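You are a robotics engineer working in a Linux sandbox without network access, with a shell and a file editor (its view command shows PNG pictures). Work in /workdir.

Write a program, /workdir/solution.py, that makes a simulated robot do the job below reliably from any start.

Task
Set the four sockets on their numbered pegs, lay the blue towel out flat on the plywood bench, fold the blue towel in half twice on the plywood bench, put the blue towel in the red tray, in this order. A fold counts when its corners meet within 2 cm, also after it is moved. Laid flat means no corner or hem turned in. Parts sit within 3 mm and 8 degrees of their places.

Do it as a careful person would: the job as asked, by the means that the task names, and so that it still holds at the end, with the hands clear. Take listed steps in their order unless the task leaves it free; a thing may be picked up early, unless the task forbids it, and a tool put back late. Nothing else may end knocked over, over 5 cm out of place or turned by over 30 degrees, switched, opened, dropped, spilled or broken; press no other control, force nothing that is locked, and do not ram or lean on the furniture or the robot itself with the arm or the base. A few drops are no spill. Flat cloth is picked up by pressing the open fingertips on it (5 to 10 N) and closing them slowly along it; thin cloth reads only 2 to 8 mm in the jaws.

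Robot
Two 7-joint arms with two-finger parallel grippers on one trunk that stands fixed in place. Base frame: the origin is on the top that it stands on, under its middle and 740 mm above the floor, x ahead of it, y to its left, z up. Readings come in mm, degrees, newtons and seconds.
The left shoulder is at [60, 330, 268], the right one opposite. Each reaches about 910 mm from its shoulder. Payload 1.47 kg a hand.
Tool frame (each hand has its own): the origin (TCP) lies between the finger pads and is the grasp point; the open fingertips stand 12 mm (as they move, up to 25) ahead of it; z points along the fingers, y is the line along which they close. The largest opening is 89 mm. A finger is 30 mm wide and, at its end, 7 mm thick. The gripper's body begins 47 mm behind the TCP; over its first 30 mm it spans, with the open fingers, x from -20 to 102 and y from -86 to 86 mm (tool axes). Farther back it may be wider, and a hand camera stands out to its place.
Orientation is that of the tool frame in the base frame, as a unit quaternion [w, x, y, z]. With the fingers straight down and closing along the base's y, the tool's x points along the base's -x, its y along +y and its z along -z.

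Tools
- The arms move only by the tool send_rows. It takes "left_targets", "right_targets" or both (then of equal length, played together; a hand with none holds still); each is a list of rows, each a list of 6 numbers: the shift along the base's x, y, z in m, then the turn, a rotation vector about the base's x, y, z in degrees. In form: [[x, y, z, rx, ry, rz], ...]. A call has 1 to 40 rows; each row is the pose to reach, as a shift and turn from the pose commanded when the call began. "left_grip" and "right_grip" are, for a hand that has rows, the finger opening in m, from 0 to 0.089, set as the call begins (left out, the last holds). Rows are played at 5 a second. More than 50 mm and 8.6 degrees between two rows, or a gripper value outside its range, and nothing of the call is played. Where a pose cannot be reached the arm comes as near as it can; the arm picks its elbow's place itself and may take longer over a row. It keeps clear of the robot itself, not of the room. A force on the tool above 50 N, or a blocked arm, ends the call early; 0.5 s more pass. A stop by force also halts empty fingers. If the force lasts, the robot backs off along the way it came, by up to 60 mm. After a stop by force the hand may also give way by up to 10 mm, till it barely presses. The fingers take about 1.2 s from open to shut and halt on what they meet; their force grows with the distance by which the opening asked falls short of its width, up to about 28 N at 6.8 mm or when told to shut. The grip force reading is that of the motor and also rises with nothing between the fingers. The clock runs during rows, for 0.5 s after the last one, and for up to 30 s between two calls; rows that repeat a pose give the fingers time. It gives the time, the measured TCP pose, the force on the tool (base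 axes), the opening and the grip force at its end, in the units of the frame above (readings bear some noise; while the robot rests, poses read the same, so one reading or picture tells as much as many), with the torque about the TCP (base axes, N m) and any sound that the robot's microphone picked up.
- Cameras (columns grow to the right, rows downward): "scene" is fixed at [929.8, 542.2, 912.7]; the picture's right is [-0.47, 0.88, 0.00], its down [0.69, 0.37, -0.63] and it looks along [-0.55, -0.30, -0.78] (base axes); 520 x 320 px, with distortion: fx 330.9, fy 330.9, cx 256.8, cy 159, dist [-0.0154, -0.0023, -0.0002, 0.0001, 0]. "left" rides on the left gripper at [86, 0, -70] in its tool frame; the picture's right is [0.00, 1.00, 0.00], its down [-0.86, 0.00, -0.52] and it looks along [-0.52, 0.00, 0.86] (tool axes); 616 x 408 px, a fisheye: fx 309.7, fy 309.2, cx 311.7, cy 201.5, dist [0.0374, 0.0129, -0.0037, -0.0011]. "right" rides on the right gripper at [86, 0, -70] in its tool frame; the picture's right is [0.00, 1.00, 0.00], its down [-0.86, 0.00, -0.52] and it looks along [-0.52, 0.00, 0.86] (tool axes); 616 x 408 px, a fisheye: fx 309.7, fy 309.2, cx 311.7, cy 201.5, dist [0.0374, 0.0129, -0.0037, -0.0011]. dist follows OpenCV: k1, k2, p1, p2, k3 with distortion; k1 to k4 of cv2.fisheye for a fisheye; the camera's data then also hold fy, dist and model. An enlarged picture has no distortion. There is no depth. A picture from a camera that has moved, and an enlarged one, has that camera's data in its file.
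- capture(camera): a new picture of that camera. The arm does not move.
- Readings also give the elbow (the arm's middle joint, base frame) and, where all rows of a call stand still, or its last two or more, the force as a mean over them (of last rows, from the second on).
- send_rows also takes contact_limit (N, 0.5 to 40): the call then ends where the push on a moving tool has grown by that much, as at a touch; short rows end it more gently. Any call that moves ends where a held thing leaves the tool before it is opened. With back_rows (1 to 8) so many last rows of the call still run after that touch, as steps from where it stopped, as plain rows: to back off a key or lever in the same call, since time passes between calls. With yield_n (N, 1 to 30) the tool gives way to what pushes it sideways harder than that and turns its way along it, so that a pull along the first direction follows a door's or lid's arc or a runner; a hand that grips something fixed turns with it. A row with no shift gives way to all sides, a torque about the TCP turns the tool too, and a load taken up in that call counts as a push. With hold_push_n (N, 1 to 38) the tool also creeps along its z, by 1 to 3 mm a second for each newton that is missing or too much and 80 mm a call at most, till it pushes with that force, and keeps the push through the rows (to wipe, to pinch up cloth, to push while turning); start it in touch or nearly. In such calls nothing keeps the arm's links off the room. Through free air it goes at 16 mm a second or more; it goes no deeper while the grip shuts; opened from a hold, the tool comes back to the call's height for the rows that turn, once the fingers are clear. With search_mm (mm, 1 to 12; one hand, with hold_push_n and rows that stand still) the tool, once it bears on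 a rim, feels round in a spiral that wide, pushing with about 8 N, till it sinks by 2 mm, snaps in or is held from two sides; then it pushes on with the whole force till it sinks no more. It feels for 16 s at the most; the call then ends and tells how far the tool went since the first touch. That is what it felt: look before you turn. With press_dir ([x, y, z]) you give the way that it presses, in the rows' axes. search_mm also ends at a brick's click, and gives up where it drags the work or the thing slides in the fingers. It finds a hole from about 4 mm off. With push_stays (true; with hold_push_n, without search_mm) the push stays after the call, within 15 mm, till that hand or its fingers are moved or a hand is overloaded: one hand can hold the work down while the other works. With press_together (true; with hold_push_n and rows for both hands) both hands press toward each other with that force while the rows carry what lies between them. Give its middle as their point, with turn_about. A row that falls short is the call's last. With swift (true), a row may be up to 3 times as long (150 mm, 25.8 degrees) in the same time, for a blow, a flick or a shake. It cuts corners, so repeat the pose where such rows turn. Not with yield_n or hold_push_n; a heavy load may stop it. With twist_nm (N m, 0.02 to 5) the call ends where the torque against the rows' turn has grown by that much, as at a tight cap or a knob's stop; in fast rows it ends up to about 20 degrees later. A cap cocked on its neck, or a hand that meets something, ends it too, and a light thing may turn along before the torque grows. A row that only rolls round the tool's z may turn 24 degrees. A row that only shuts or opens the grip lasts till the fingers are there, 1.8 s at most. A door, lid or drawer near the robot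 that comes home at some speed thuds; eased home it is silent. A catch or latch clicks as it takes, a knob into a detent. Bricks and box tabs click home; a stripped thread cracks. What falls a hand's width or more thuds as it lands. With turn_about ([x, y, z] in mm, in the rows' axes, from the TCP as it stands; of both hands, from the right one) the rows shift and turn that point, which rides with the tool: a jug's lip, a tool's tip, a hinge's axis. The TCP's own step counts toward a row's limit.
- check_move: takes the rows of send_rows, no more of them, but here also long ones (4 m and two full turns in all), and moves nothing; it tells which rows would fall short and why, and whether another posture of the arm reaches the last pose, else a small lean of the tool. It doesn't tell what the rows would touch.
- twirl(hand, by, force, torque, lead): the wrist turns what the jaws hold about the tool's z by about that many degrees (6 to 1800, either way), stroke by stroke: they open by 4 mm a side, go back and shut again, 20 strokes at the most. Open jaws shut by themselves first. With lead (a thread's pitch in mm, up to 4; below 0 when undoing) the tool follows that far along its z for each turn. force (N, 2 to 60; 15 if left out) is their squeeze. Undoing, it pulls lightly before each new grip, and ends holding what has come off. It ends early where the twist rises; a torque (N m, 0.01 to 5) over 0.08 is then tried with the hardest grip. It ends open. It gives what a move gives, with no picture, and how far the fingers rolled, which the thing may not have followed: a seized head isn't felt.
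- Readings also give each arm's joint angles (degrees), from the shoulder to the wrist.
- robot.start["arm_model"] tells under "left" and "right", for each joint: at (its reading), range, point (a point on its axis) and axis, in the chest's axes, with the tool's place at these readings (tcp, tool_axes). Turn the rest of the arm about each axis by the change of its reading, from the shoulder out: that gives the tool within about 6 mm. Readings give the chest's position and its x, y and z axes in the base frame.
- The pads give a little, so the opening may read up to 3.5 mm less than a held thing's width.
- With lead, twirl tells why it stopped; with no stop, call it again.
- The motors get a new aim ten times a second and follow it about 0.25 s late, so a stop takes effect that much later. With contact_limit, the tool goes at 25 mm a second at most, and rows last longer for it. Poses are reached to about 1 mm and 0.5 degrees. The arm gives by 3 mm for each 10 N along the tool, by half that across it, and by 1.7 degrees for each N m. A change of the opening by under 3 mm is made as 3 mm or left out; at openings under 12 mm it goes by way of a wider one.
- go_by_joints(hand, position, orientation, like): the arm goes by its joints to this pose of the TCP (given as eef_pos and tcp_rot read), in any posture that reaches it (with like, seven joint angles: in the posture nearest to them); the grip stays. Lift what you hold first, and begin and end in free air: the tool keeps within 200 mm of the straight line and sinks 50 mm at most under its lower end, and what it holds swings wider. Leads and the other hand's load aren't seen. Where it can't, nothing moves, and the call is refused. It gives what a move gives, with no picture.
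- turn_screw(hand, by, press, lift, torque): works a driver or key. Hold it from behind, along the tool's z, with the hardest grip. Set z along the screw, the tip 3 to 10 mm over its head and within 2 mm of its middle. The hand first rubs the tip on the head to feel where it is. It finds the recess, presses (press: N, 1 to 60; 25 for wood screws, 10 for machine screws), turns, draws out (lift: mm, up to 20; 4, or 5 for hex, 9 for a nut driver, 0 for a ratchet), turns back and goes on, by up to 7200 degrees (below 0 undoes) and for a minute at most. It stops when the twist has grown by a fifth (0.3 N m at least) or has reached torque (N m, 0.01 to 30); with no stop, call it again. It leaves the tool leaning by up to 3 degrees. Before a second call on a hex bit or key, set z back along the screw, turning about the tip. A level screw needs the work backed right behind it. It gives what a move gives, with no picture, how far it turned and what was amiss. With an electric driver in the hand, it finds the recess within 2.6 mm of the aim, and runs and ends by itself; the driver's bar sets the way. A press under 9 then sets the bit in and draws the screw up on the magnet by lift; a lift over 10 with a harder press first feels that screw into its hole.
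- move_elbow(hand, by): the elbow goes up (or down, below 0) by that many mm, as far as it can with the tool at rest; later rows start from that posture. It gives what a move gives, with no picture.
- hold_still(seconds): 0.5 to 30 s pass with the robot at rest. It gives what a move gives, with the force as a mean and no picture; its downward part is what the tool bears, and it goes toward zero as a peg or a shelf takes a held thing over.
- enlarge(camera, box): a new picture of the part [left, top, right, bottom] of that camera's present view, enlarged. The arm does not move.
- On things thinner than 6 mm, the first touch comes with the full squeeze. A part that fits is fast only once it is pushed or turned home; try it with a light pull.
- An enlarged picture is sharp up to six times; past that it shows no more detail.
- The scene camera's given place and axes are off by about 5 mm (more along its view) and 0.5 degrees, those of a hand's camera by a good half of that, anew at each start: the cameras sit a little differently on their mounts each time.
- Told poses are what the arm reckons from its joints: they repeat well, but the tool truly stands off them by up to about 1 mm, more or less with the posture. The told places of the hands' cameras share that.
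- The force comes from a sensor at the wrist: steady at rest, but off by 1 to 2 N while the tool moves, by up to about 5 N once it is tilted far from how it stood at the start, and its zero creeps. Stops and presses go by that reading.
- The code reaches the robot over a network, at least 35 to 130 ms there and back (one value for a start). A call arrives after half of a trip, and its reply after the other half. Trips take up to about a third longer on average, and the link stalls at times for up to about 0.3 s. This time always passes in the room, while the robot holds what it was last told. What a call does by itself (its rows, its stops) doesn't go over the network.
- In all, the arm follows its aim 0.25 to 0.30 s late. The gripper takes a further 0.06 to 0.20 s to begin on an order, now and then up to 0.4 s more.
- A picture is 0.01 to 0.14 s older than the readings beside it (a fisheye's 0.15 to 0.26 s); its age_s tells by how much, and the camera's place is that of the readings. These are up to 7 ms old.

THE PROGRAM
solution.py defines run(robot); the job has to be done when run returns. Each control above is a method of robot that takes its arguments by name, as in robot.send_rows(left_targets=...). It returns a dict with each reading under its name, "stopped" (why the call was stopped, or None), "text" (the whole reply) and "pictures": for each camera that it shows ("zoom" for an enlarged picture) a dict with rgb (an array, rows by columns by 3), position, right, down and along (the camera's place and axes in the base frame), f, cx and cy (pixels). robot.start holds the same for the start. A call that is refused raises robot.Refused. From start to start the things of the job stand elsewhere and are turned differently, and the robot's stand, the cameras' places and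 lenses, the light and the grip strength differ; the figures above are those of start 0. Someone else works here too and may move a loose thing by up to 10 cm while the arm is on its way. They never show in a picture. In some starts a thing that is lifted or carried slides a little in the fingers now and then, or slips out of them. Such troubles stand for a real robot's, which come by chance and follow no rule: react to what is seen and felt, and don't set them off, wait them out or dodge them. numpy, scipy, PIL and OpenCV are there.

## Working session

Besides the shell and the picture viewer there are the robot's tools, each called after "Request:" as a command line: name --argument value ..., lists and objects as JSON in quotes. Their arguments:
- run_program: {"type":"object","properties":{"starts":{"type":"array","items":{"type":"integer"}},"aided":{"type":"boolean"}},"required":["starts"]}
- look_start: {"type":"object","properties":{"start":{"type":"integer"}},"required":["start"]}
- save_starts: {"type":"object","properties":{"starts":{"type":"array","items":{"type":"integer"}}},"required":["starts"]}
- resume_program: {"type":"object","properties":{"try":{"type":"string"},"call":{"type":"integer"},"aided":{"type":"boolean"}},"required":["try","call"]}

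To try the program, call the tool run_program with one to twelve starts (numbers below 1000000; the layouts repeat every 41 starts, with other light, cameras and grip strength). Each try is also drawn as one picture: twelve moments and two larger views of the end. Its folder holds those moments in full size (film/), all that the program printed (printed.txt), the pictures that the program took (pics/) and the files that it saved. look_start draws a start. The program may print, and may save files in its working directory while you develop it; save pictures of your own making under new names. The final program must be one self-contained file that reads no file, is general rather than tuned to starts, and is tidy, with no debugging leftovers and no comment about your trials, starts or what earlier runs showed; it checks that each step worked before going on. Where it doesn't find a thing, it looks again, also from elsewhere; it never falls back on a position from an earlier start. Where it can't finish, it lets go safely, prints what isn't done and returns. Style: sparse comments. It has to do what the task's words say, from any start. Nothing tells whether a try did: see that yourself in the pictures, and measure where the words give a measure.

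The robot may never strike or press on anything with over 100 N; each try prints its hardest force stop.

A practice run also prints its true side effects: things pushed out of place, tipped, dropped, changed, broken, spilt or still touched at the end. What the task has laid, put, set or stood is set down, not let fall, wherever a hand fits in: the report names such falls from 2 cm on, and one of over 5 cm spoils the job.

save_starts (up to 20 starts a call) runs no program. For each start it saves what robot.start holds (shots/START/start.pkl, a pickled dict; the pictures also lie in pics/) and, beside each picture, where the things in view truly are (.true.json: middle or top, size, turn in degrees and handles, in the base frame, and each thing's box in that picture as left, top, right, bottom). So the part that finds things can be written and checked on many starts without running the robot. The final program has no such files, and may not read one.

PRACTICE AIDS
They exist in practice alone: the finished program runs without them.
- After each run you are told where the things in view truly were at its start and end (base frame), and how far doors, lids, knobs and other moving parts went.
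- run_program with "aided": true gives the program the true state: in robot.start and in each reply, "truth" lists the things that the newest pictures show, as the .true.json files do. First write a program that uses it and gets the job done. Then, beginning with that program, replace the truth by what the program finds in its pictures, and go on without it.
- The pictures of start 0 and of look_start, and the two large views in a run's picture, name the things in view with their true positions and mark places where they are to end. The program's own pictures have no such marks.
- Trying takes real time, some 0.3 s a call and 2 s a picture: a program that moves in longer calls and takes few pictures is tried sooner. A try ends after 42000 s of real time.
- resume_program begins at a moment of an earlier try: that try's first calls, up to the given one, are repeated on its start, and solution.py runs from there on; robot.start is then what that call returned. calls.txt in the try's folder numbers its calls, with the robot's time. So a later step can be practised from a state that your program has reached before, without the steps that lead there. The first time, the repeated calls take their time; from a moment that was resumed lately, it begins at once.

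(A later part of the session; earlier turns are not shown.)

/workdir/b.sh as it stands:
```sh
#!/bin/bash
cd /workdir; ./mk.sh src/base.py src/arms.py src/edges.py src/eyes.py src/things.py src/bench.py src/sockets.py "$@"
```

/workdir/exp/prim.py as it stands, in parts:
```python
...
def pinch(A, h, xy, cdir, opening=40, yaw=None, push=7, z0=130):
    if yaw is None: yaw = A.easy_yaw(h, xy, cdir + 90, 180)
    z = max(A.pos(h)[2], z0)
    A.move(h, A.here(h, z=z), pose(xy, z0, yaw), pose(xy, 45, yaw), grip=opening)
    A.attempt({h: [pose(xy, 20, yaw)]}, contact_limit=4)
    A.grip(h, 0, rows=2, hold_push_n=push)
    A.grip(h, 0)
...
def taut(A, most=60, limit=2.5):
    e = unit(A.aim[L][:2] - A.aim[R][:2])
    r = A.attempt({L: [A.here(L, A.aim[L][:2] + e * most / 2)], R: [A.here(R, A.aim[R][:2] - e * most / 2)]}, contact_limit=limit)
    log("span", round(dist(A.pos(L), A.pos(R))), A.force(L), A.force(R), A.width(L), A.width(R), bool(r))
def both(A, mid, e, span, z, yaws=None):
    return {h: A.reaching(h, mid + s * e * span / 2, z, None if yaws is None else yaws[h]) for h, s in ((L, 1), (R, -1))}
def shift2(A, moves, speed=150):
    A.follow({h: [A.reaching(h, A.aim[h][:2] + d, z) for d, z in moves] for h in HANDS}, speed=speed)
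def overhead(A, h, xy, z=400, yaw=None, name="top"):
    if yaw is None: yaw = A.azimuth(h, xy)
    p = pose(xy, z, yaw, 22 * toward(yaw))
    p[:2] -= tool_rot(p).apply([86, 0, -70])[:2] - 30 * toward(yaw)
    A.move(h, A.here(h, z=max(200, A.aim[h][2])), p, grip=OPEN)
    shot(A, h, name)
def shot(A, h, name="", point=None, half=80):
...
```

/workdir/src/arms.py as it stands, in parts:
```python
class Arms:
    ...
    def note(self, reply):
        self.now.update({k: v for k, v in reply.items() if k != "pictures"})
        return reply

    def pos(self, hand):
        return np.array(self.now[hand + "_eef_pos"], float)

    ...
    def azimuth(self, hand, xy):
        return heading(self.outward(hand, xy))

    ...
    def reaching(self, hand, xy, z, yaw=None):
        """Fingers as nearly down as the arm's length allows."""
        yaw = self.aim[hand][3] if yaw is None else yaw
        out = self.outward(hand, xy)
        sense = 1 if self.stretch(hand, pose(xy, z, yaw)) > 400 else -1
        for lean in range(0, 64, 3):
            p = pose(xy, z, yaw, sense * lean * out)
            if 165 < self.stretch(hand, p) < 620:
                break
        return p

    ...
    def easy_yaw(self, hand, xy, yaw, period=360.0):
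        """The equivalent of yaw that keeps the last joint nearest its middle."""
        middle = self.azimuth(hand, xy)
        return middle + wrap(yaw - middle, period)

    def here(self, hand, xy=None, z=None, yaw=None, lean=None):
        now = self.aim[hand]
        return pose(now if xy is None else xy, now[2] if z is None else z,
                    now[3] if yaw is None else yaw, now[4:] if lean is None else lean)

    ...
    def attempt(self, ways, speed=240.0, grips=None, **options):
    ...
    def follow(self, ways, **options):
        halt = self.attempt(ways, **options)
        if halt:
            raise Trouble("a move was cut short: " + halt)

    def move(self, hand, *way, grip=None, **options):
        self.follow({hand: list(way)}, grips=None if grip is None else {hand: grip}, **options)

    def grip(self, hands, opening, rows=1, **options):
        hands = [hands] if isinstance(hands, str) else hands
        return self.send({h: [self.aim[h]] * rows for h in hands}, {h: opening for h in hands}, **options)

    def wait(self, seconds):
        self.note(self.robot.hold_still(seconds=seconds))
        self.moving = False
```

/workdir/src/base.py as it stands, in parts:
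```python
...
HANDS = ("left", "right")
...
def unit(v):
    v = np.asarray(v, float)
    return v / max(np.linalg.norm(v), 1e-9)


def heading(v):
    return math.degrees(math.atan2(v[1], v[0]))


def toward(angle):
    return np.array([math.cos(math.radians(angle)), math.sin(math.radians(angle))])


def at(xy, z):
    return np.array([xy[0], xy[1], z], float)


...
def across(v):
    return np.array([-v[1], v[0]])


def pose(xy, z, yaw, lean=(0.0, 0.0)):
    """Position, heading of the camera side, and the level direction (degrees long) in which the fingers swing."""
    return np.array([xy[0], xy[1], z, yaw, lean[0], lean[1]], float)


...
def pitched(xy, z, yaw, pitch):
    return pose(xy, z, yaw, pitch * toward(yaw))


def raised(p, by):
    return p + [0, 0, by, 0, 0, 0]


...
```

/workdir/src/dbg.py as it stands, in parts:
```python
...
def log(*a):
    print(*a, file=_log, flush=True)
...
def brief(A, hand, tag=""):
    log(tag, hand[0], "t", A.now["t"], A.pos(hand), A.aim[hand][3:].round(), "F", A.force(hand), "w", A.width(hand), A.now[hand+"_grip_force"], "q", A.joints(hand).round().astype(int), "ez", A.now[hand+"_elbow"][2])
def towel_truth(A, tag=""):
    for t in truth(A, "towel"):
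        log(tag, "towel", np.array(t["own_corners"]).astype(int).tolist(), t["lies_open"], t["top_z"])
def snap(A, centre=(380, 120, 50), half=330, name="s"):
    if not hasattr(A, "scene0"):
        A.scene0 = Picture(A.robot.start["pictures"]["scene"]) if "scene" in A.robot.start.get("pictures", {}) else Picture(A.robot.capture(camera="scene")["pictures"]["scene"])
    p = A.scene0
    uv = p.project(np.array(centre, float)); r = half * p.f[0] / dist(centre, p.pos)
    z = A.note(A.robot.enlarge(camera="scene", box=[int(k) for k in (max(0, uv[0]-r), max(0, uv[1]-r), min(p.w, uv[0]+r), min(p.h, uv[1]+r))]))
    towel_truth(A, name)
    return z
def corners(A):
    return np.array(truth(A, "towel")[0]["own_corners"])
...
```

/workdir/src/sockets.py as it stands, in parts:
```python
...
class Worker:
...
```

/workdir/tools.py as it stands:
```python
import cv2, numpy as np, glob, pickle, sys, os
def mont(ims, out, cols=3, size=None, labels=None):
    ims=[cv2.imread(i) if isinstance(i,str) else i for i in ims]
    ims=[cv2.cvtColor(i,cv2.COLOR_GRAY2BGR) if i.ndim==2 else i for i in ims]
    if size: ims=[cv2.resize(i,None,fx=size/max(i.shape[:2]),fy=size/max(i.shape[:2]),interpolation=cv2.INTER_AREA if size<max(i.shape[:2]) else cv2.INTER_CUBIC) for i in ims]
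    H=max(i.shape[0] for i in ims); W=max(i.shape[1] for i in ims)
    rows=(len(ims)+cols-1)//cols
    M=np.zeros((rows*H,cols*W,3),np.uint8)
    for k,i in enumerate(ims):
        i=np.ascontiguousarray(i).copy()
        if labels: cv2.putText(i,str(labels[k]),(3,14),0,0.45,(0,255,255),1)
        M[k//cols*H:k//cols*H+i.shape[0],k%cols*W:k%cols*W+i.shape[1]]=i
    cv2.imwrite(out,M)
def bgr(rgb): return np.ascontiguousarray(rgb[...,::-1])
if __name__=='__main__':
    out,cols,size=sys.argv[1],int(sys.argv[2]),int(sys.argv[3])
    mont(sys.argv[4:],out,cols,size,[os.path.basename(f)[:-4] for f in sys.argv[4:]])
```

View /workdir/tmp/m.png

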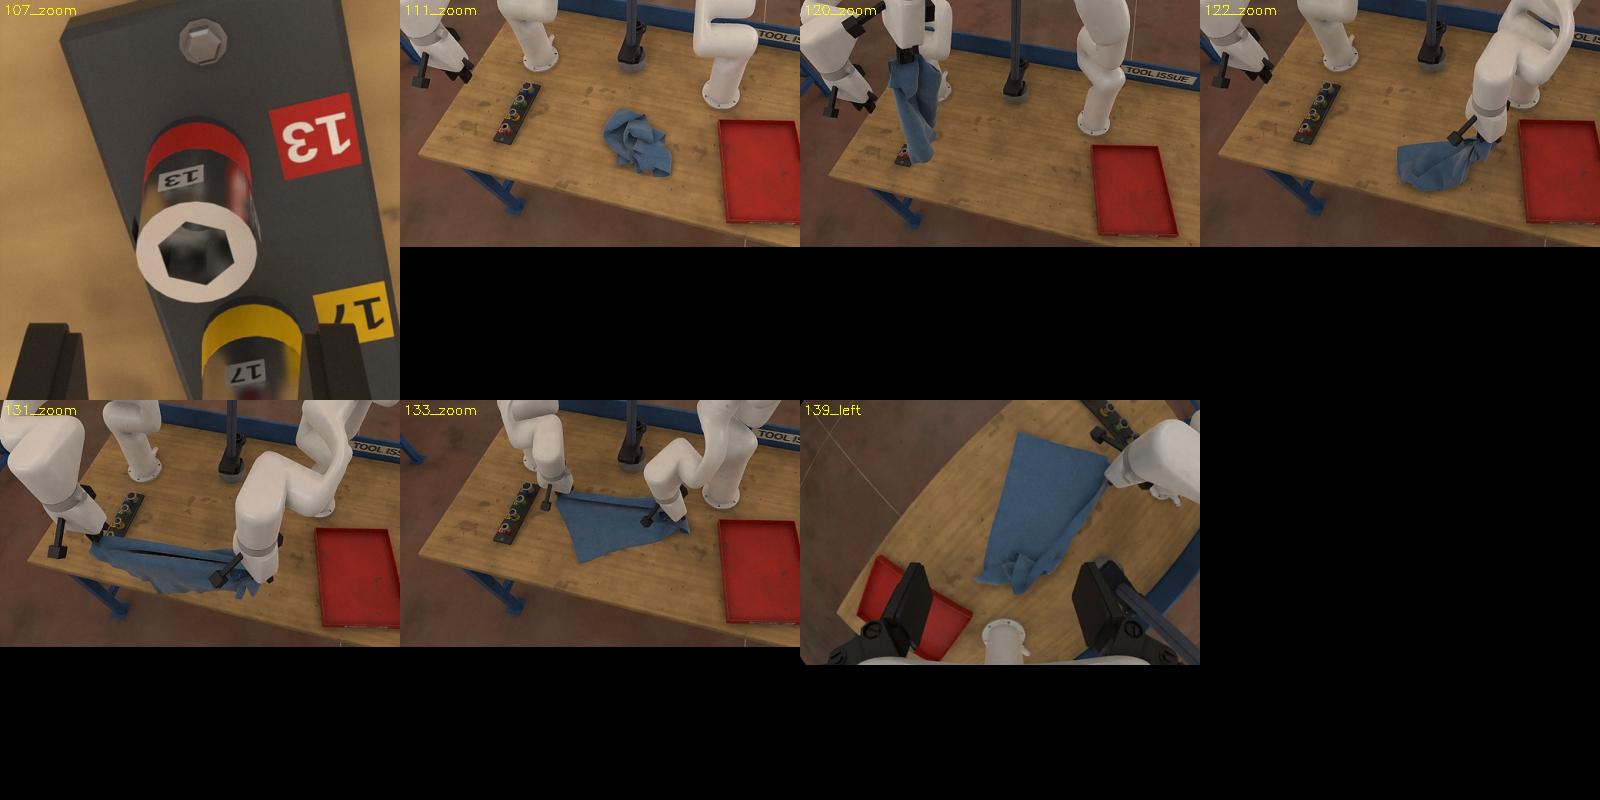

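```bash
cd /workdir && tail -12 runs/023_start17/calls.txt; sed -i 's/if 165 < self.stretch(hand, p) < 620:/if 190 < self.stretch(hand, p) < 620:/' src/arms.py
cat > show.sh <<'E'
#!/bin/bash
# show.sh [cols size dir] : montage of a run's pictures, and its short log
cd /workdir; d=${3:-$(ls -d runs/* | tail -1)}; echo $d; tail -1 $d/calls.txt
python3 tools.py tmp/m.png ${1:-4} ${2:-400} $(ls $d/pics/*.png | grep -v _scene | tail -n +${FROM:-1})
grep -vE "^    ?\{|^     \{|HALT stopped in row . \((left|right) hand\): the force" $d/log.txt | cut -c1-${W:-190}
E
cat > exp/e13.py <<'E'
def run(robot):
    W = Worker(robot); A = W.arms
    view = lambda z=100: snap(A, (320, 0, z), 360)
    A.move(L, A.here(L, z=250), pose((330, 430), 300, 0))
    A.move(R, A.reaching(R, (260, -160), 150), A.reaching(R, (340, -30), 450, 40), A.reaching(R, (340, 160), 540, 40)); A.wait(1); view(250)
    A.move(R, A.reaching(R, (340, 100), 500), A.reaching(R, (340, -240), 200), speed=150); view()
    C = corners(A); j = int(np.argmax(C[:, 1])); k = (j + 2) % 4
    d = unit(A.pos(R)[:2] - C[j, :2])
    overhead(A, L, (340, 30))
    pinch(A, L, C[j, :2] + 18 * d, heading(d))
    e = np.array([0, 1.0])
    g = both(A, np.array([500, 0.]), e, 430, 290)
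    A.follow({h: [A.here(h, z=max(150, A.aim[h][2])), g[h]] for h in HANDS}, speed=150)
    taut(A, 120); view(150)
    shift2(A, [(np.array([-30, 0]), 250), (np.array([-280, 0]), 40)]); view()
    A.grip(L, 40); A.move(L, A.here(L, z=130)); overhead(A, L, (330, 60))
    C = corners(A); far = np.linalg.norm(C[:, :2] - C[k, :2], axis=1); log(far)
    i = min(((j + 1) % 4, (j + 3) % 4), key=lambda i: abs(far[i] - 435))
    d = unit(unit(C[(i + 1) % 4, :2] - C[i, :2]) + unit(C[(i + 3) % 4, :2] - C[i, :2]))
    pinch(A, L, C[i, :2] + 18 * d, heading(d))
    g = both(A, np.array([550, 0.]), e, 360, 320)
    A.follow({h: [A.reaching(h, A.aim[h], 150), g[h]] for h in HANDS}, speed=150)
    taut(A, 80); view(150)
    shift2(A, [(np.array([-30, 0]), 280), (np.array([-345, 0]), 35)]); view()
    A.grip(HANDS, 40); A.follow({h: [A.reaching(h, A.aim[h], 150)] for h in HANDS})
    A.move(R, pose((330, -400), 250, 0)); overhead(A, L, (330, 30))
E
./b.sh src/dbg.py exp/prim.py exp/e13.py
```

```text
105 133.1 s send_rows
106 136.7 s send_rows
107 137.9 s send_rows
108 138.0 s enlarge
109 141.2 s send_rows
110 141.4 s enlarge
111 144.3 s send_rows
112 145.5 s send_rows
113 147.8 s send_rows
114 148.9 s hold_still
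115 149.0 s capture
116 153.1 s send_rows
```

Request:
resume_program --try "runs/023_start17" --call 115 --aided true

```text
start 17: the program ran to its end; ended at 223 s after 39 calls; force stops 0; side effects: none; picture: runs/024_start17/film.png
truly, at the start (base frame, mm): thirteen millimetre socket middle [343.0, -196.0, 19.0], turned -128.0 degrees; seventeen millimetre socket middle [368.0, -134.0, 19.0], turned 174.0 degrees; nineteen millimetre socket middle [84.0, -220.0, 19.0], turned 65.0 degrees; twenty-four millimetre socket middle [267.0, -134.0, 19.0], turned -107.0 degrees; blue towel middle [312.0, 106.0, 16.0], its own corners [[297.0, 49.0, 1.0], [398.0, 173.0, 1.0], [345.0, 195.0, 23.0], [218.0, 18.0, 1.0]], 24% lying open; plywood bench top [150.0, 100.0, 0.0], turned 90.0 degrees; red tray top [301.0, 484.0, 4.0], turned 102.0 degrees
truly, at the end (base frame, mm): thirteen millimetre socket middle [369.0, -302.0, 31.0], turned -180.0 degrees; seventeen millimetre socket middle [316.0, -302.0, 31.0], turned 179.0 degrees; nineteen millimetre socket middle [265.0, -302.0, 31.0], turned 0.0 degrees; twenty-four millimetre socket middle [213.0, -302.0, 31.0], turned -90.0 degrees; blue towel middle [263.0, 31.0, 7.0], its own corners [[235.0, 61.0, 5.0], [455.0, 197.0, 4.0], [214.0, 214.0, 18.0], [212.0, -208.0, 1.0]], 50% lying open; plywood bench top [150.0, 100.0, 0.0], turned 90.0 degrees; red tray top [301.0, 484.0, 4.0], turned 102.0 degrees
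```

```bash
cd /workdir; FROM=2 ./show.sh 3 520
```

```text
runs/024_start17
154 223.0 s capture
s towel [[382, 116, 291], [336, 198, 17], [339, 175, 100], [345, 168, 517]] 0.12 536.0
s towel [[445, -96, 1], [340, 146, 2], [298, 54, 6], [340, -241, 175]] 0.33 188.0
top towel [[445, -96, 2], [340, 146, 2], [298, 54, 6], [340, -241, 175]] 0.33 188.0
span 493 [ 0.3 -2.8  0.1] [-0.1  2.6  0.1] 2.0 2.5 True
s towel [[533, -46, 93], [488, 272, 254], [495, 96, 34], [500, -247, 266]] 0.21 279.0
s towel [[402, -38, 7], [252, 292, 3], [450, 78, 1], [214, -250, 17]] 0.59 32.0
top towel [[411, -57, 8], [210, 245, 1], [446, 72, 1], [212, -251, 16]] 0.61 29.0
[277.9 496.  398.9   0. ]
span 407 [ 0.  -1.  -0.2] [-0.1  1.5  0.1] 2.0 2.5 True
s towel [[577, 56, 235], [544, 214, 32], [549, 205, 297], [551, -204, 295]] 0.16 308.0
s towel [[252, 57, 5], [455, 197, 4], [200, 208, 16], [201, -207, 12]] 0.48 30.0
top towel [[235, 61, 5], [455, 197, 4], [214, 214, 18], [212, -208, 1]] 0.5 30.0
```

View /workdir/tmp/m.png

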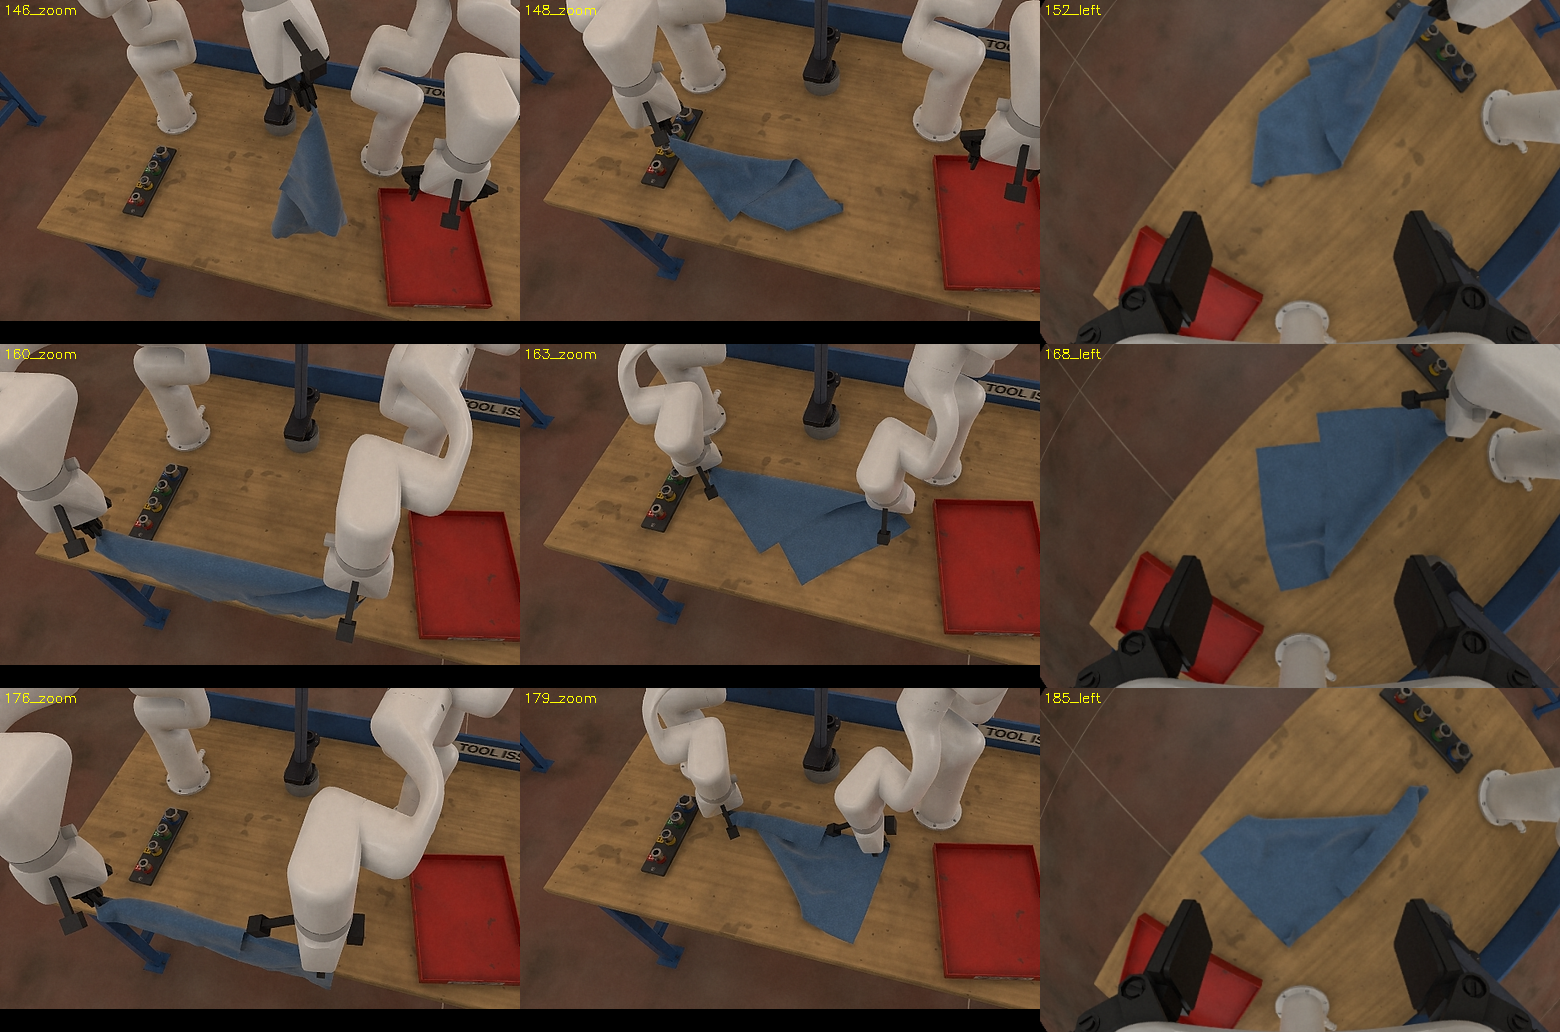

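```bash
cd /workdir && grep -n capture runs/024_start17/calls.txt | tail -3; cat > exp/e14.py <<'E'
def run(robot):
    W = Worker(robot); A = W.arms
    n = np.array([375, 10, 3.])
    shot(A, L, "a", n, 90)
    A.move(L, pose((440, 60), 130, -20)); shot(A, L, "b", n, 80)
    A.move(L, pose((400, 90), 110, -20)); shot(A, L, "b", n, 40)
    A.move(L, pose((340, 100), 90, -70, (8, -30))); shot(A, L, "b", n, 70)
E
./b.sh src/dbg.py exp/prim.py exp/e14.py
```

```text
125:125 167.2 s capture
139:139 196.0 s capture
154:154 223.0 s capture
```

Request:
resume_program --try "runs/024_start17" --call 139 --aided true

```text
start 17: the program ran to its end; ended at 207 s after 11 calls; force stops 0; side effects: shop towel is still touched; picture: runs/025_start17/film.png
truly, at the start (base frame, mm): thirteen millimetre socket middle [343.0, -196.0, 19.0], turned -128.0 degrees; seventeen millimetre socket middle [368.0, -134.0, 19.0], turned 174.0 degrees; nineteen millimetre socket middle [84.0, -220.0, 19.0], turned 65.0 degrees; twenty-four millimetre socket middle [267.0, -134.0, 19.0], turned -107.0 degrees; blue towel middle [312.0, 106.0, 16.0], its own corners [[297.0, 49.0, 1.0], [398.0, 173.0, 1.0], [345.0, 195.0, 23.0], [218.0, 18.0, 1.0]], 24% lying open; plywood bench top [150.0, 100.0, 0.0], turned 90.0 degrees; red tray top [301.0, 484.0, 4.0], turned 102.0 degrees
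truly, at the end (base frame, mm): thirteen millimetre socket middle [369.0, -302.0, 31.0], turned -180.0 degrees; seventeen millimetre socket middle [316.0, -302.0, 31.0], turned 179.0 degrees; nineteen millimetre socket middle [265.0, -302.0, 31.0], turned 0.0 degrees; twenty-four millimetre socket middle [213.0, -302.0, 31.0], turned -90.0 degrees; blue towel middle [267.0, -11.0, 5.0], its own corners [[411.0, -57.0, 8.0], [210.0, 245.0, 1.0], [446.0, 72.0, 1.0], [212.0, -251.0, 16.0]], 61% lying open; plywood bench top [150.0, 100.0, 0.0], turned 90.0 degrees; red tray top [301.0, 484.0, 4.0], turned 102.0 degrees; red tray middle [301.0, 484.0, 15.0], turned 102.0 degrees
```

```bash
cd /workdir; FROM=2 ./show.sh 2 700
```

```text
runs/025_start17
150 207.0 s enlarge
a towel [[411, -57, 8], [210, 245, 1], [446, 72, 1], [212, -251, 16]] 0.61 29.0
b towel [[411, -57, 8], [210, 245, 1], [446, 72, 1], [212, -251, 16]] 0.61 29.0
b towel [[411, -57, 8], [210, 245, 1], [446, 72, 1], [212, -251, 16]] 0.61 29.0
b towel [[411, -57, 8], [210, 245, 1], [446, 72, 1], [212, -251, 16]] 0.61 29.0
```

View /workdir/tmp/m.png

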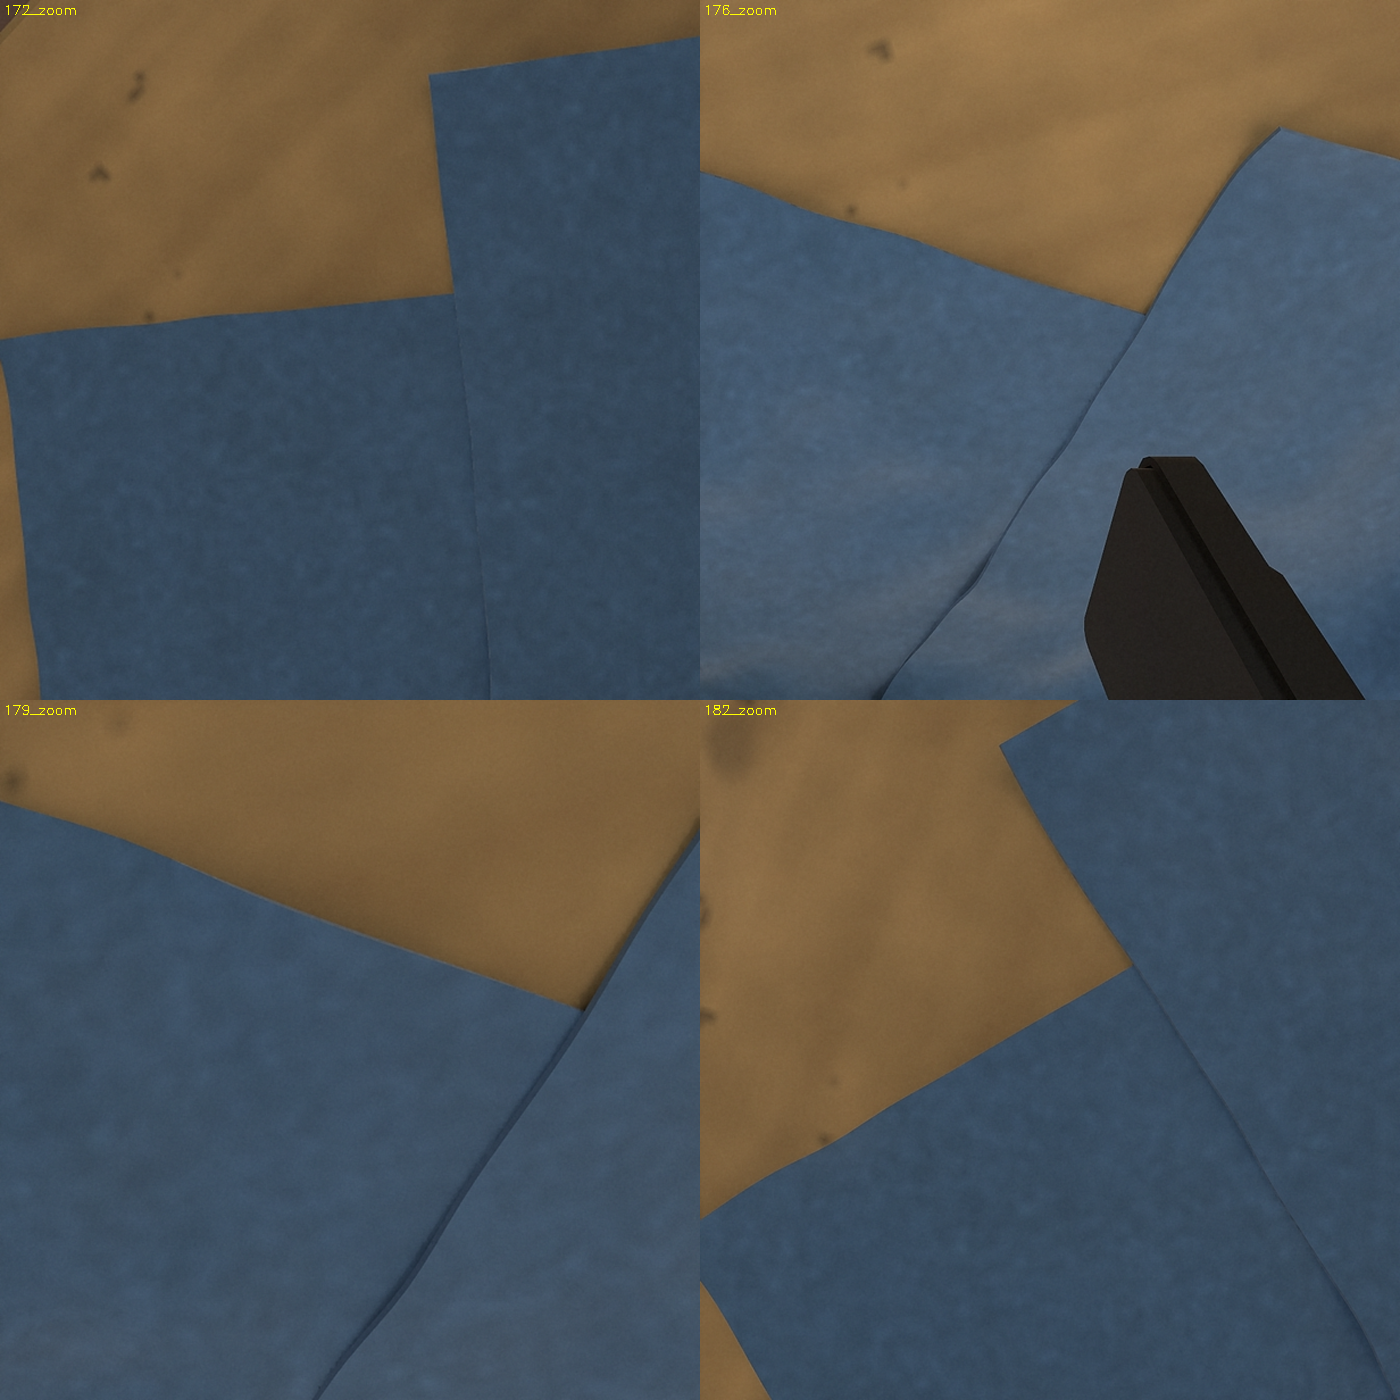

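```bash
cd /workdir && cat >> exp/prim.py <<'E'
def tip_pose(xy, z, yaw, pitch):
    """Fingertip's lowest edge over xy."""
    s, c = math.sin(math.radians(pitch)), math.cos(math.radians(pitch))
    return pitched(np.asarray(xy) - (24 * s - math.copysign(8, s) * c * (pitch != 0)) * toward(yaw), z + 24 * c + 15 * abs(s), yaw, pitch)
def pinch3(A, spots, opening=40, push=7, z0=80):
    """spots: hand -> (xy, yaw, pitch)"""
    A.follow({h: [A.reaching(h, A.aim[h], max(A.aim[h][2], z0 + 24)), tip_pose(xy, z0, yaw, p), tip_pose(xy, 14, yaw, p)] for h, (xy, yaw, p) in spots.items()}, grips={h: opening for h in spots})
    for h, (xy, yaw, p) in spots.items():
        A.attempt({h: [tip_pose(xy, -5, yaw, p)]}, contact_limit=4)
        A.grip(h, 0, rows=2, hold_push_n=push, press_dir=[0, 0, -1]); brief(A, h, "pinched")
def inward(C, i):
    return unit(unit(C[(i + 1) % 4, :2] - C[i, :2]) + unit(C[(i + 3) % 4, :2] - C[i, :2]))
E
cat > exp/e14.py <<'E'
def run(robot):
    W = Worker(robot); A = W.arms
    view = lambda z=100: snap(A, (320, 0, z), 360)
    A.grip(R, 40); A.move(R, A.reaching(R, A.aim[R], 130))
    view(); C = corners(A); e = np.array([0, 1.0])
    d = inward(C, 0)
    A.move(L, pose((300, 230), 250, -30))
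    pinch3(A, {R: (C[0, :2] + 18 * d, A.easy_yaw(R, C[0], heading(d) + 90, 180), 0), L: (C[1, :2] + [16, -8], -30, -21)})
    g = both(A, np.array([550, 0.]), e, 360, 320)
    A.follow({h: [A.reaching(h, A.aim[h], 150), g[h]] for h in HANDS}, speed=150)
    taut(A, 80); view(150)
    shift2(A, [(np.array([-30, 0]), 280), (np.array([-345, 0]), 35)]); view()
    A.grip(HANDS, 40); A.follow({h: [A.reaching(h, A.aim[h], 150)] for h in HANDS})
    A.move(R, pose((330, -400), 250, 0)); overhead(A, L, (330, 30))
E
./b.sh src/dbg.py exp/prim.py exp/e14.py
```

```text
(no output)
```

Request:
resume_program --try "runs/024_start17" --call 139 --aided true

```text
start 17: the program ran to its end; ended at 231 s after 21 calls; force stops 0; side effects: none; picture: runs/026_start17/film.png
truly, at the start (base frame, mm): thirteen millimetre socket middle [343.0, -196.0, 19.0], turned -128.0 degrees; seventeen millimetre socket middle [368.0, -134.0, 19.0], turned 174.0 degrees; nineteen millimetre socket middle [84.0, -220.0, 19.0], turned 65.0 degrees; twenty-four millimetre socket middle [267.0, -134.0, 19.0], turned -107.0 degrees; blue towel middle [312.0, 106.0, 16.0], its own corners [[297.0, 49.0, 1.0], [398.0, 173.0, 1.0], [345.0, 195.0, 23.0], [218.0, 18.0, 1.0]], 24% lying open; plywood bench top [150.0, 100.0, 0.0], turned 90.0 degrees; red tray top [301.0, 484.0, 4.0], turned 102.0 degrees
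truly, at the end (base frame, mm): thirteen millimetre socket middle [369.0, -302.0, 31.0], turned -180.0 degrees; seventeen millimetre socket middle [316.0, -302.0, 31.0], turned 179.0 degrees; nineteen millimetre socket middle [265.0, -302.0, 31.0], turned 0.0 degrees; twenty-four millimetre socket middle [213.0, -302.0, 31.0], turned -90.0 degrees; blue towel middle [313.0, -17.0, 1.0], its own corners [[150.0, -224.0, 1.0], [193.0, 215.0, 1.0], [475.0, 198.0, 1.0], [438.0, -248.0, 13.0]], 98% lying open; plywood bench top [150.0, 100.0, 0.0], turned 90.0 degrees; red tray top [301.0, 484.0, 4.0], turned 102.0 degrees
```

```bash
cd /workdir; FROM=2 ./show.sh 2 600
```

```text
runs/026_start17
160 231.2 s capture
s towel [[411, -58, 7], [210, 245, 1], [446, 72, 1], [201, -249, 1]] 0.61 28.0
pinched r t 206.4 [393.8 -55.1  26.5] [83.  0.  0.] F [-0.4 -0.7  6.6] w 1.7 27.0 q [ 31  15   8 137  -5  28 -40] ez 538.2
pinched l t 209.9 [227.8 235.9  29.9] [-30. -18.  10.] F [-0.5  0.5  7.9] w 2.5 27.0 q [ 30 -11  -1 166   0  46   0] ez 566.0
span 406 [ 0.2 -2.   0.1] [0.2 2.4 0. ] 2.5 1.7 True
s towel [[550, -200, 305], [548, 203, 286], [565, 205, 39], [564, -235, 45]] 0.15 308.0
s towel [[203, -201, 21], [199, 208, 6], [476, 199, 1], [440, -247, 13]] 0.91 29.0
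top towel [[150, -224, 1], [193, 215, 1], [475, 198, 1], [438, -248, 13]] 0.98 16.0
```

View /workdir/tmp/m.png

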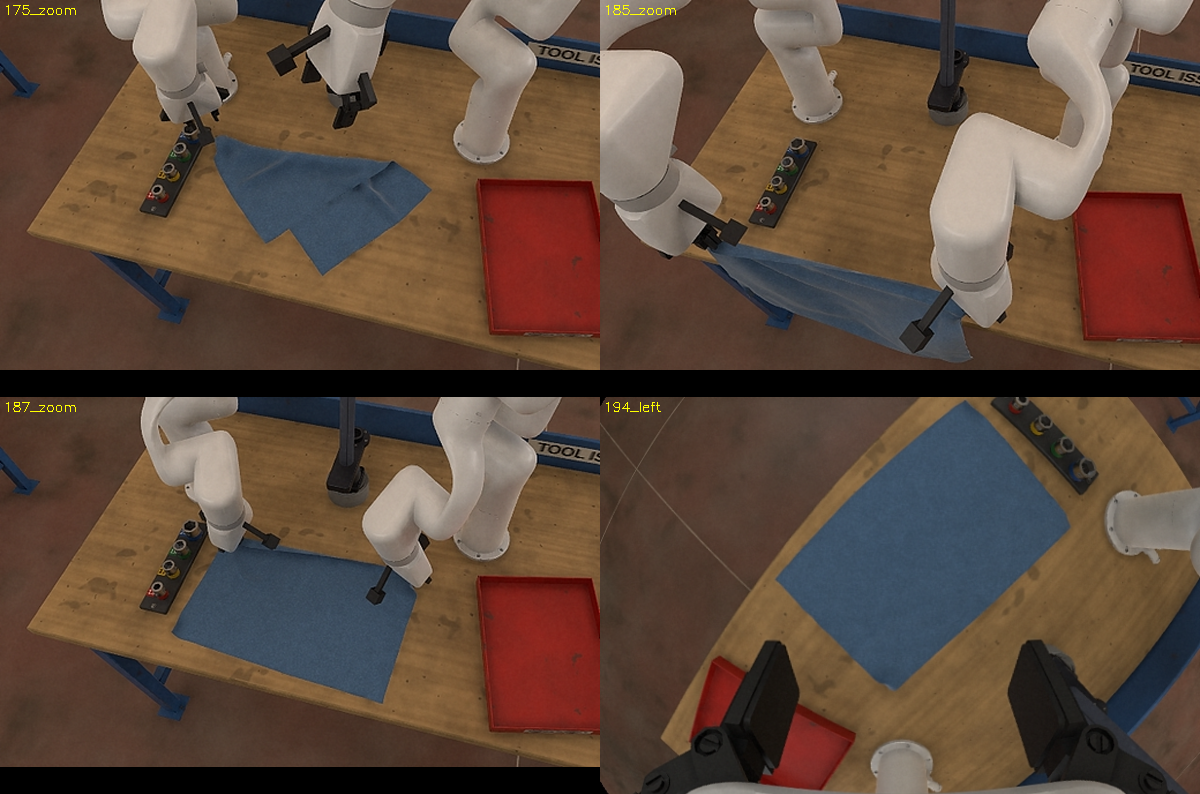

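```bash
cd /workdir && cat >> exp/prim.py <<'E'
def close_up(A, h, xy, name="c", yaw=None):
    yaw = A.azimuth(h, xy) if yaw is None else yaw
    p = A.reaching(h, xy, 120, yaw)
    A.move(h, A.reaching(h, A.aim[h], max(120, A.aim[h][2])), p); shot(A, h, name, at(xy, 3), 55)
E
cat > exp/e14.py <<'E'
def run(robot):
    W = Worker(robot); A = W.arms
    view = lambda z=100: snap(A, (320, 0, z), 360)
    A.move(L, pose((330, 230), 250, -30)); view(); C = corners(A); e = np.array([0, 1.0])
    close_up(A, L, C[1, :2] + [15, 0]); close_up(A, R, C[3, :2])
    d = inward(C, 2); a, b = unit(C[0, :2] - C[3, :2]), unit(C[2, :2] - C[3, :2])
    pinch3(A, {L: (C[2, :2] + 18 * d, A.easy_yaw(L, C[2], heading(d) + 90, 180), 0), R: (C[3, :2] + 8 * a + 14 * b, A.easy_yaw(R, C[3], heading(a) + 90, 180), 0)})
    A.follow({h: [raised(A.aim[h], 40)] for h in HANDS})
    for h in HANDS: shot(A, h, "held", A.pos(h) - [0, 0, 25], 40)
    g = both(A, np.array([560, 0.]), e, 380, 330)
    A.follow({h: [g[h]] for h in HANDS}, speed=150)
    taut(A, 80)
    shift2(A, [(np.array([-30, 0]), 290), (np.array([-345, 0]), 35)]); view()
    for h in HANDS: shot(A, h, "down", A.pos(h) - [0, 0, 25], 50); brief(A, h)
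    A.grip(HANDS, 40); A.follow({h: [A.reaching(h, A.aim[h], 130)] for h in HANDS})
    for h in HANDS: shot(A, h, "after", at(A.pos(h), 0), 60)
    A.move(R, pose((330, -400), 250, 0)); overhead(A, L, (330, 30))
E
./b.sh src/dbg.py exp/prim.py exp/e14.py
```

```text
(no output)
```

Request:
resume_program --try "runs/026_start17" --call 160 --aided true

```text
start 17: the program ran to its end; ended at 278 s after 37 calls; force stops 0; side effects: none; picture: runs/027_start17/film.png
truly, at the start (base frame, mm): thirteen millimetre socket middle [343.0, -196.0, 19.0], turned -128.0 degrees; seventeen millimetre socket middle [368.0, -134.0, 19.0], turned 174.0 degrees; nineteen millimetre socket middle [84.0, -220.0, 19.0], turned 65.0 degrees; twenty-four millimetre socket middle [267.0, -134.0, 19.0], turned -107.0 degrees; blue towel middle [312.0, 106.0, 16.0], its own corners [[297.0, 49.0, 1.0], [398.0, 173.0, 1.0], [345.0, 195.0, 23.0], [218.0, 18.0, 1.0]], 24% lying open; plywood bench top [150.0, 100.0, 0.0], turned 90.0 degrees; red tray top [301.0, 484.0, 4.0], turned 102.0 degrees
truly, at the end (base frame, mm): thirteen millimetre socket middle [369.0, -302.0, 31.0], turned -180.0 degrees; seventeen millimetre socket middle [316.0, -302.0, 31.0], turned 179.0 degrees; nineteen millimetre socket middle [265.0, -302.0, 31.0], turned 0.0 degrees; twenty-four millimetre socket middle [213.0, -302.0, 31.0], turned -90.0 degrees; blue towel middle [320.0, 10.0, 2.0], its own corners [[468.0, -207.0, 3.0], [442.0, 233.0, 19.0], [212.0, 212.0, 35.0], [221.0, -222.0, 7.0]], 88% lying open; plywood bench top [150.0, 100.0, 0.0], turned 90.0 degrees; red tray top [301.0, 484.0, 4.0], turned 102.0 degrees
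```

```bash
cd /workdir; FROM=3 ./show.sh 4 400
```

```text
runs/027_start17
197 277.8 s capture
s towel [[150, -224, 1], [193, 215, 1], [475, 198, 1], [438, -248, 13]] 0.98 16.0
c towel [[150, -224, 1], [193, 215, 1], [475, 198, 1], [438, -248, 13]] 0.98 16.0
c towel [[150, -224, 1], [193, 215, 1], [475, 198, 1], [438, -248, 13]] 0.98 16.0
pinched l t 246.3 [463.1 184.5  26. ] [-49.  -0.   0.] F [-2.3 -0.1  8.6] w 2.0 26.8 q [ 28  15  -8 138   4  28 -32] ez 539.0
pinched r t 249.8 [ 432.6 -233.2   26.3] [85.  0.  0.] F [-1.   0.   7.1] w 2.5 27.5 q [  7   8   7 147  -2  24 -69] ez 550.8
held towel [[174, -218, 1], [213, 226, 1], [462, 185, 45], [431, -240, 41]] 0.93 52.0
held towel [[174, -218, 1], [213, 226, 1], [462, 185, 45], [431, -240, 41]] 0.93 52.0
span 428 [ 0.3 -1.6 -0.2] [ 0.   2.1 -0.1] 2.0 2.5 True
s towel [[467, -207, 3], [443, 233, 19], [211, 217, 17], [210, -223, 15]] 0.87 26.0
down towel [[467, -207, 3], [443, 233, 19], [211, 217, 17], [210, -223, 15]] 0.87 26.0
 l t 263.8 [216.1 212.9  35.6] [-49. -14.  11.] F [ 0.1 -6.5 -0.4] w 2.0 27.1 q [ 33 -15   4 168   2  44 -14] ez 564.0
down towel [[467, -207, 3], [443, 233, 19], [211, 217, 17], [210, -223, 15]] 0.87 26.0
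 r t 265.0 [ 215.5 -213.3   35.5] [ 85. -14. -11.] F [0.1 7.  0.5] w 2.5 26.5 q [ 19 -16  20 168   8  45 -54] ez 563.2
after towel [[468, -207, 3], [442, 233, 19], [212, 212, 35], [221, -222, 7]] 0.88 35.0
after towel [[468, -207, 3], [442, 233, 19], [212, 212, 35], [221, -222, 7]] 0.88 35.0
top towel [[468, -207, 3], [442, 233, 19], [212, 212, 35], [221, -222, 7]] 0.88 35.0
```

View /workdir/tmp/m.png

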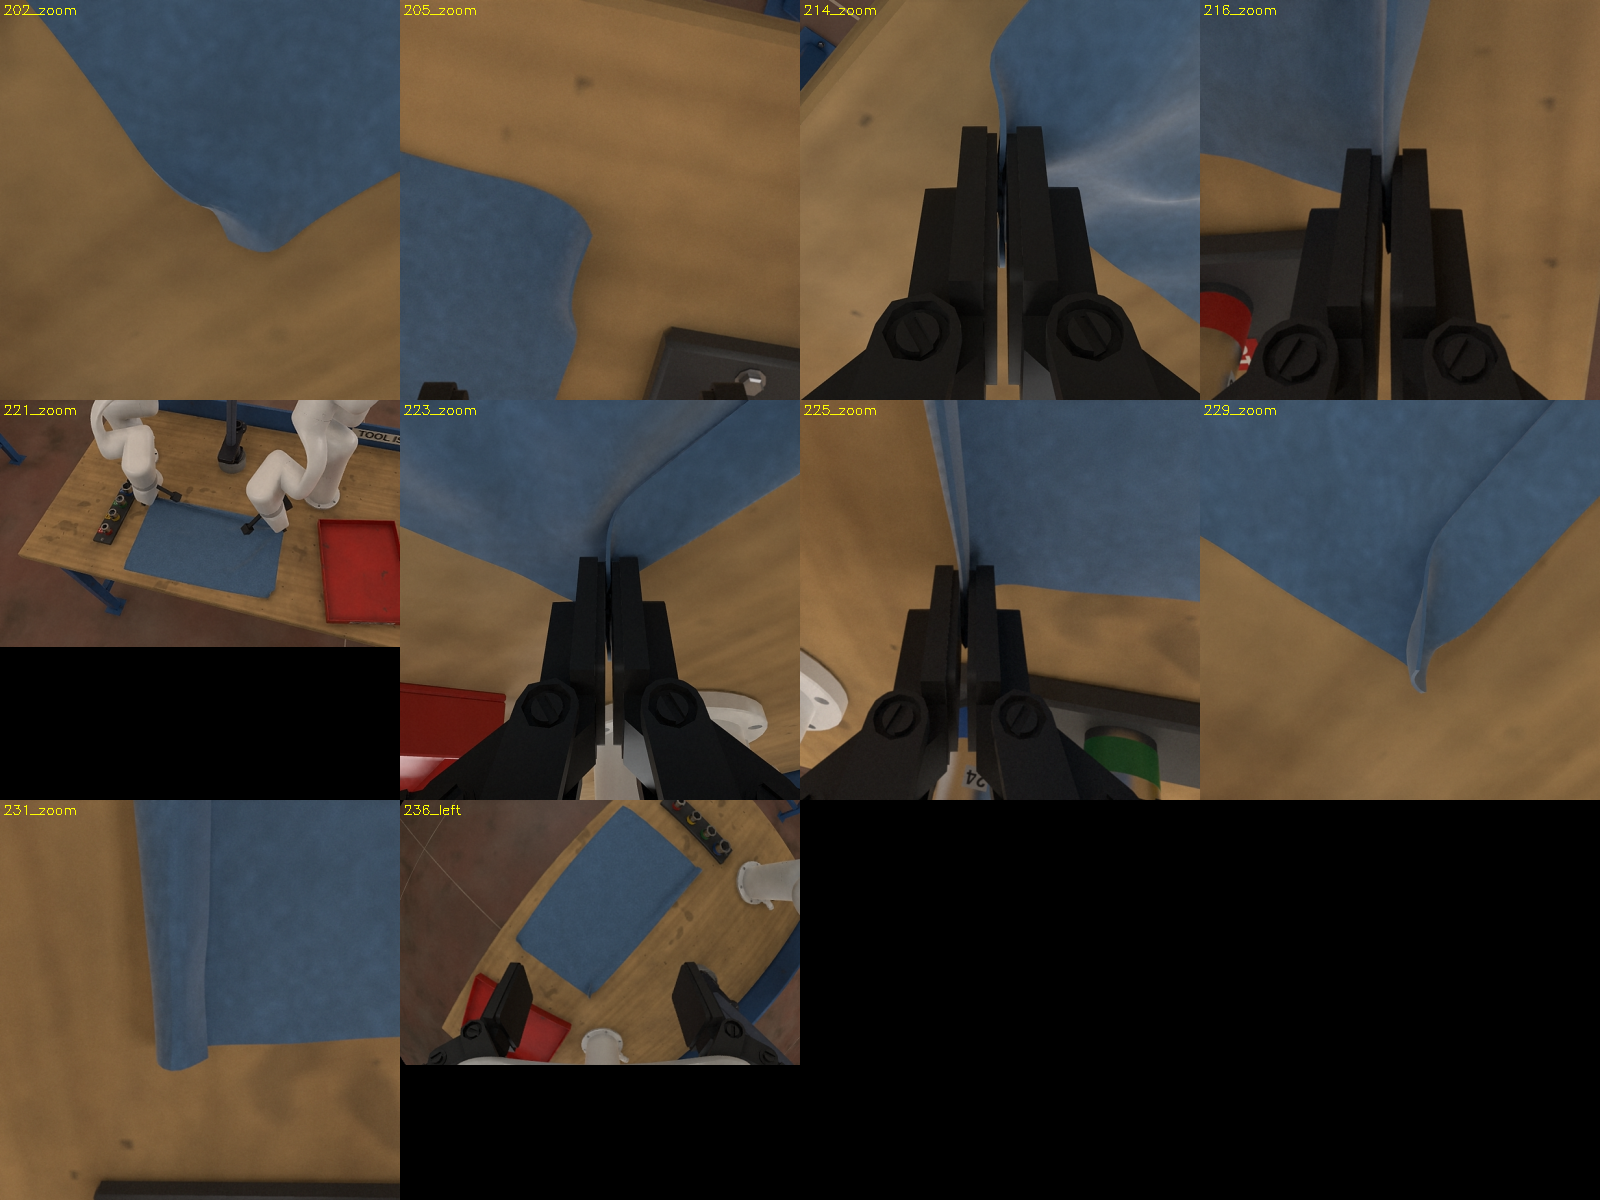

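```bash
cd /workdir && cat >> exp/prim.py <<'E'
def tz(A, h, tag):
    A.note(A.robot.capture(camera=h)); towel_truth(A, tag)
E
cat > exp/e14.py <<'E'
def run(robot):
    W = Worker(robot); A = W.arms
    A.move(L, pose((330, 230), 250, -30)); snap(A, (320, 0, 100), 360); C = corners(A)
    # iron corner 3: press closed fingers inside, open
    d = inward(C, 3); yaw = A.easy_yaw(R, C[3], heading(d) + 90, 180); xy = C[3, :2] + 18 * d
    A.move(R, pose(xy, 150, yaw), pose(xy, 45, yaw), grip=0)
    A.attempt({R: [pose(xy, 20, yaw)]}, contact_limit=4); A.grip(R, 0, rows=4, hold_push_n=8)
    A.move(R, pose(xy, 110, yaw)); shot(A, R, "pressed", at(xy, 0), 50)
    A.move(R, pose(xy, 40, yaw)); A.attempt({R: [pose(xy, 20, yaw)]}, contact_limit=4); A.grip(R, 45, rows=3, hold_push_n=6)
    A.move(R, pose(xy, 110, yaw)); shot(A, R, "spread", at(xy, 0), 50)
    a = unit(C[2, :2] - C[3, :2]); b = across(a)
    for n, (s, opening, inside, to) in enumerate(((110, 40, 18, 0), (200, 40, 18, 5), (290, 26, 11, 0))):
        h = R if s < 230 else L
        if n == 2: A.move(R, pose((330, -400), 250, 0))
        xy = C[3, :2] + [10, 0] + s * a + inside * b; yaw = A.easy_yaw(h, xy, heading(a), 180)
        A.move(h, pose(xy, 110, yaw), pose(xy, 38, yaw), grip=opening)
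        A.attempt({h: [pose(xy, 20, yaw)]}, contact_limit=4); A.grip(h, to, rows=2, hold_push_n=7); brief(A, h, "pinch")
        A.move(h, pose(xy, 75, yaw)); shot(A, h, "held", A.pos(h) - [0, 0, 20], 40); brief(A, h, "up"); A.wait(4)
        A.move(h, pose(xy, 29, yaw)); A.grip(h, opening); A.move(h, pose(xy, 100, yaw)); shot(A, h, "after", at(xy, 0), 50)
E
./b.sh src/dbg.py exp/prim.py exp/e14.py
```

```text
(no output)
```

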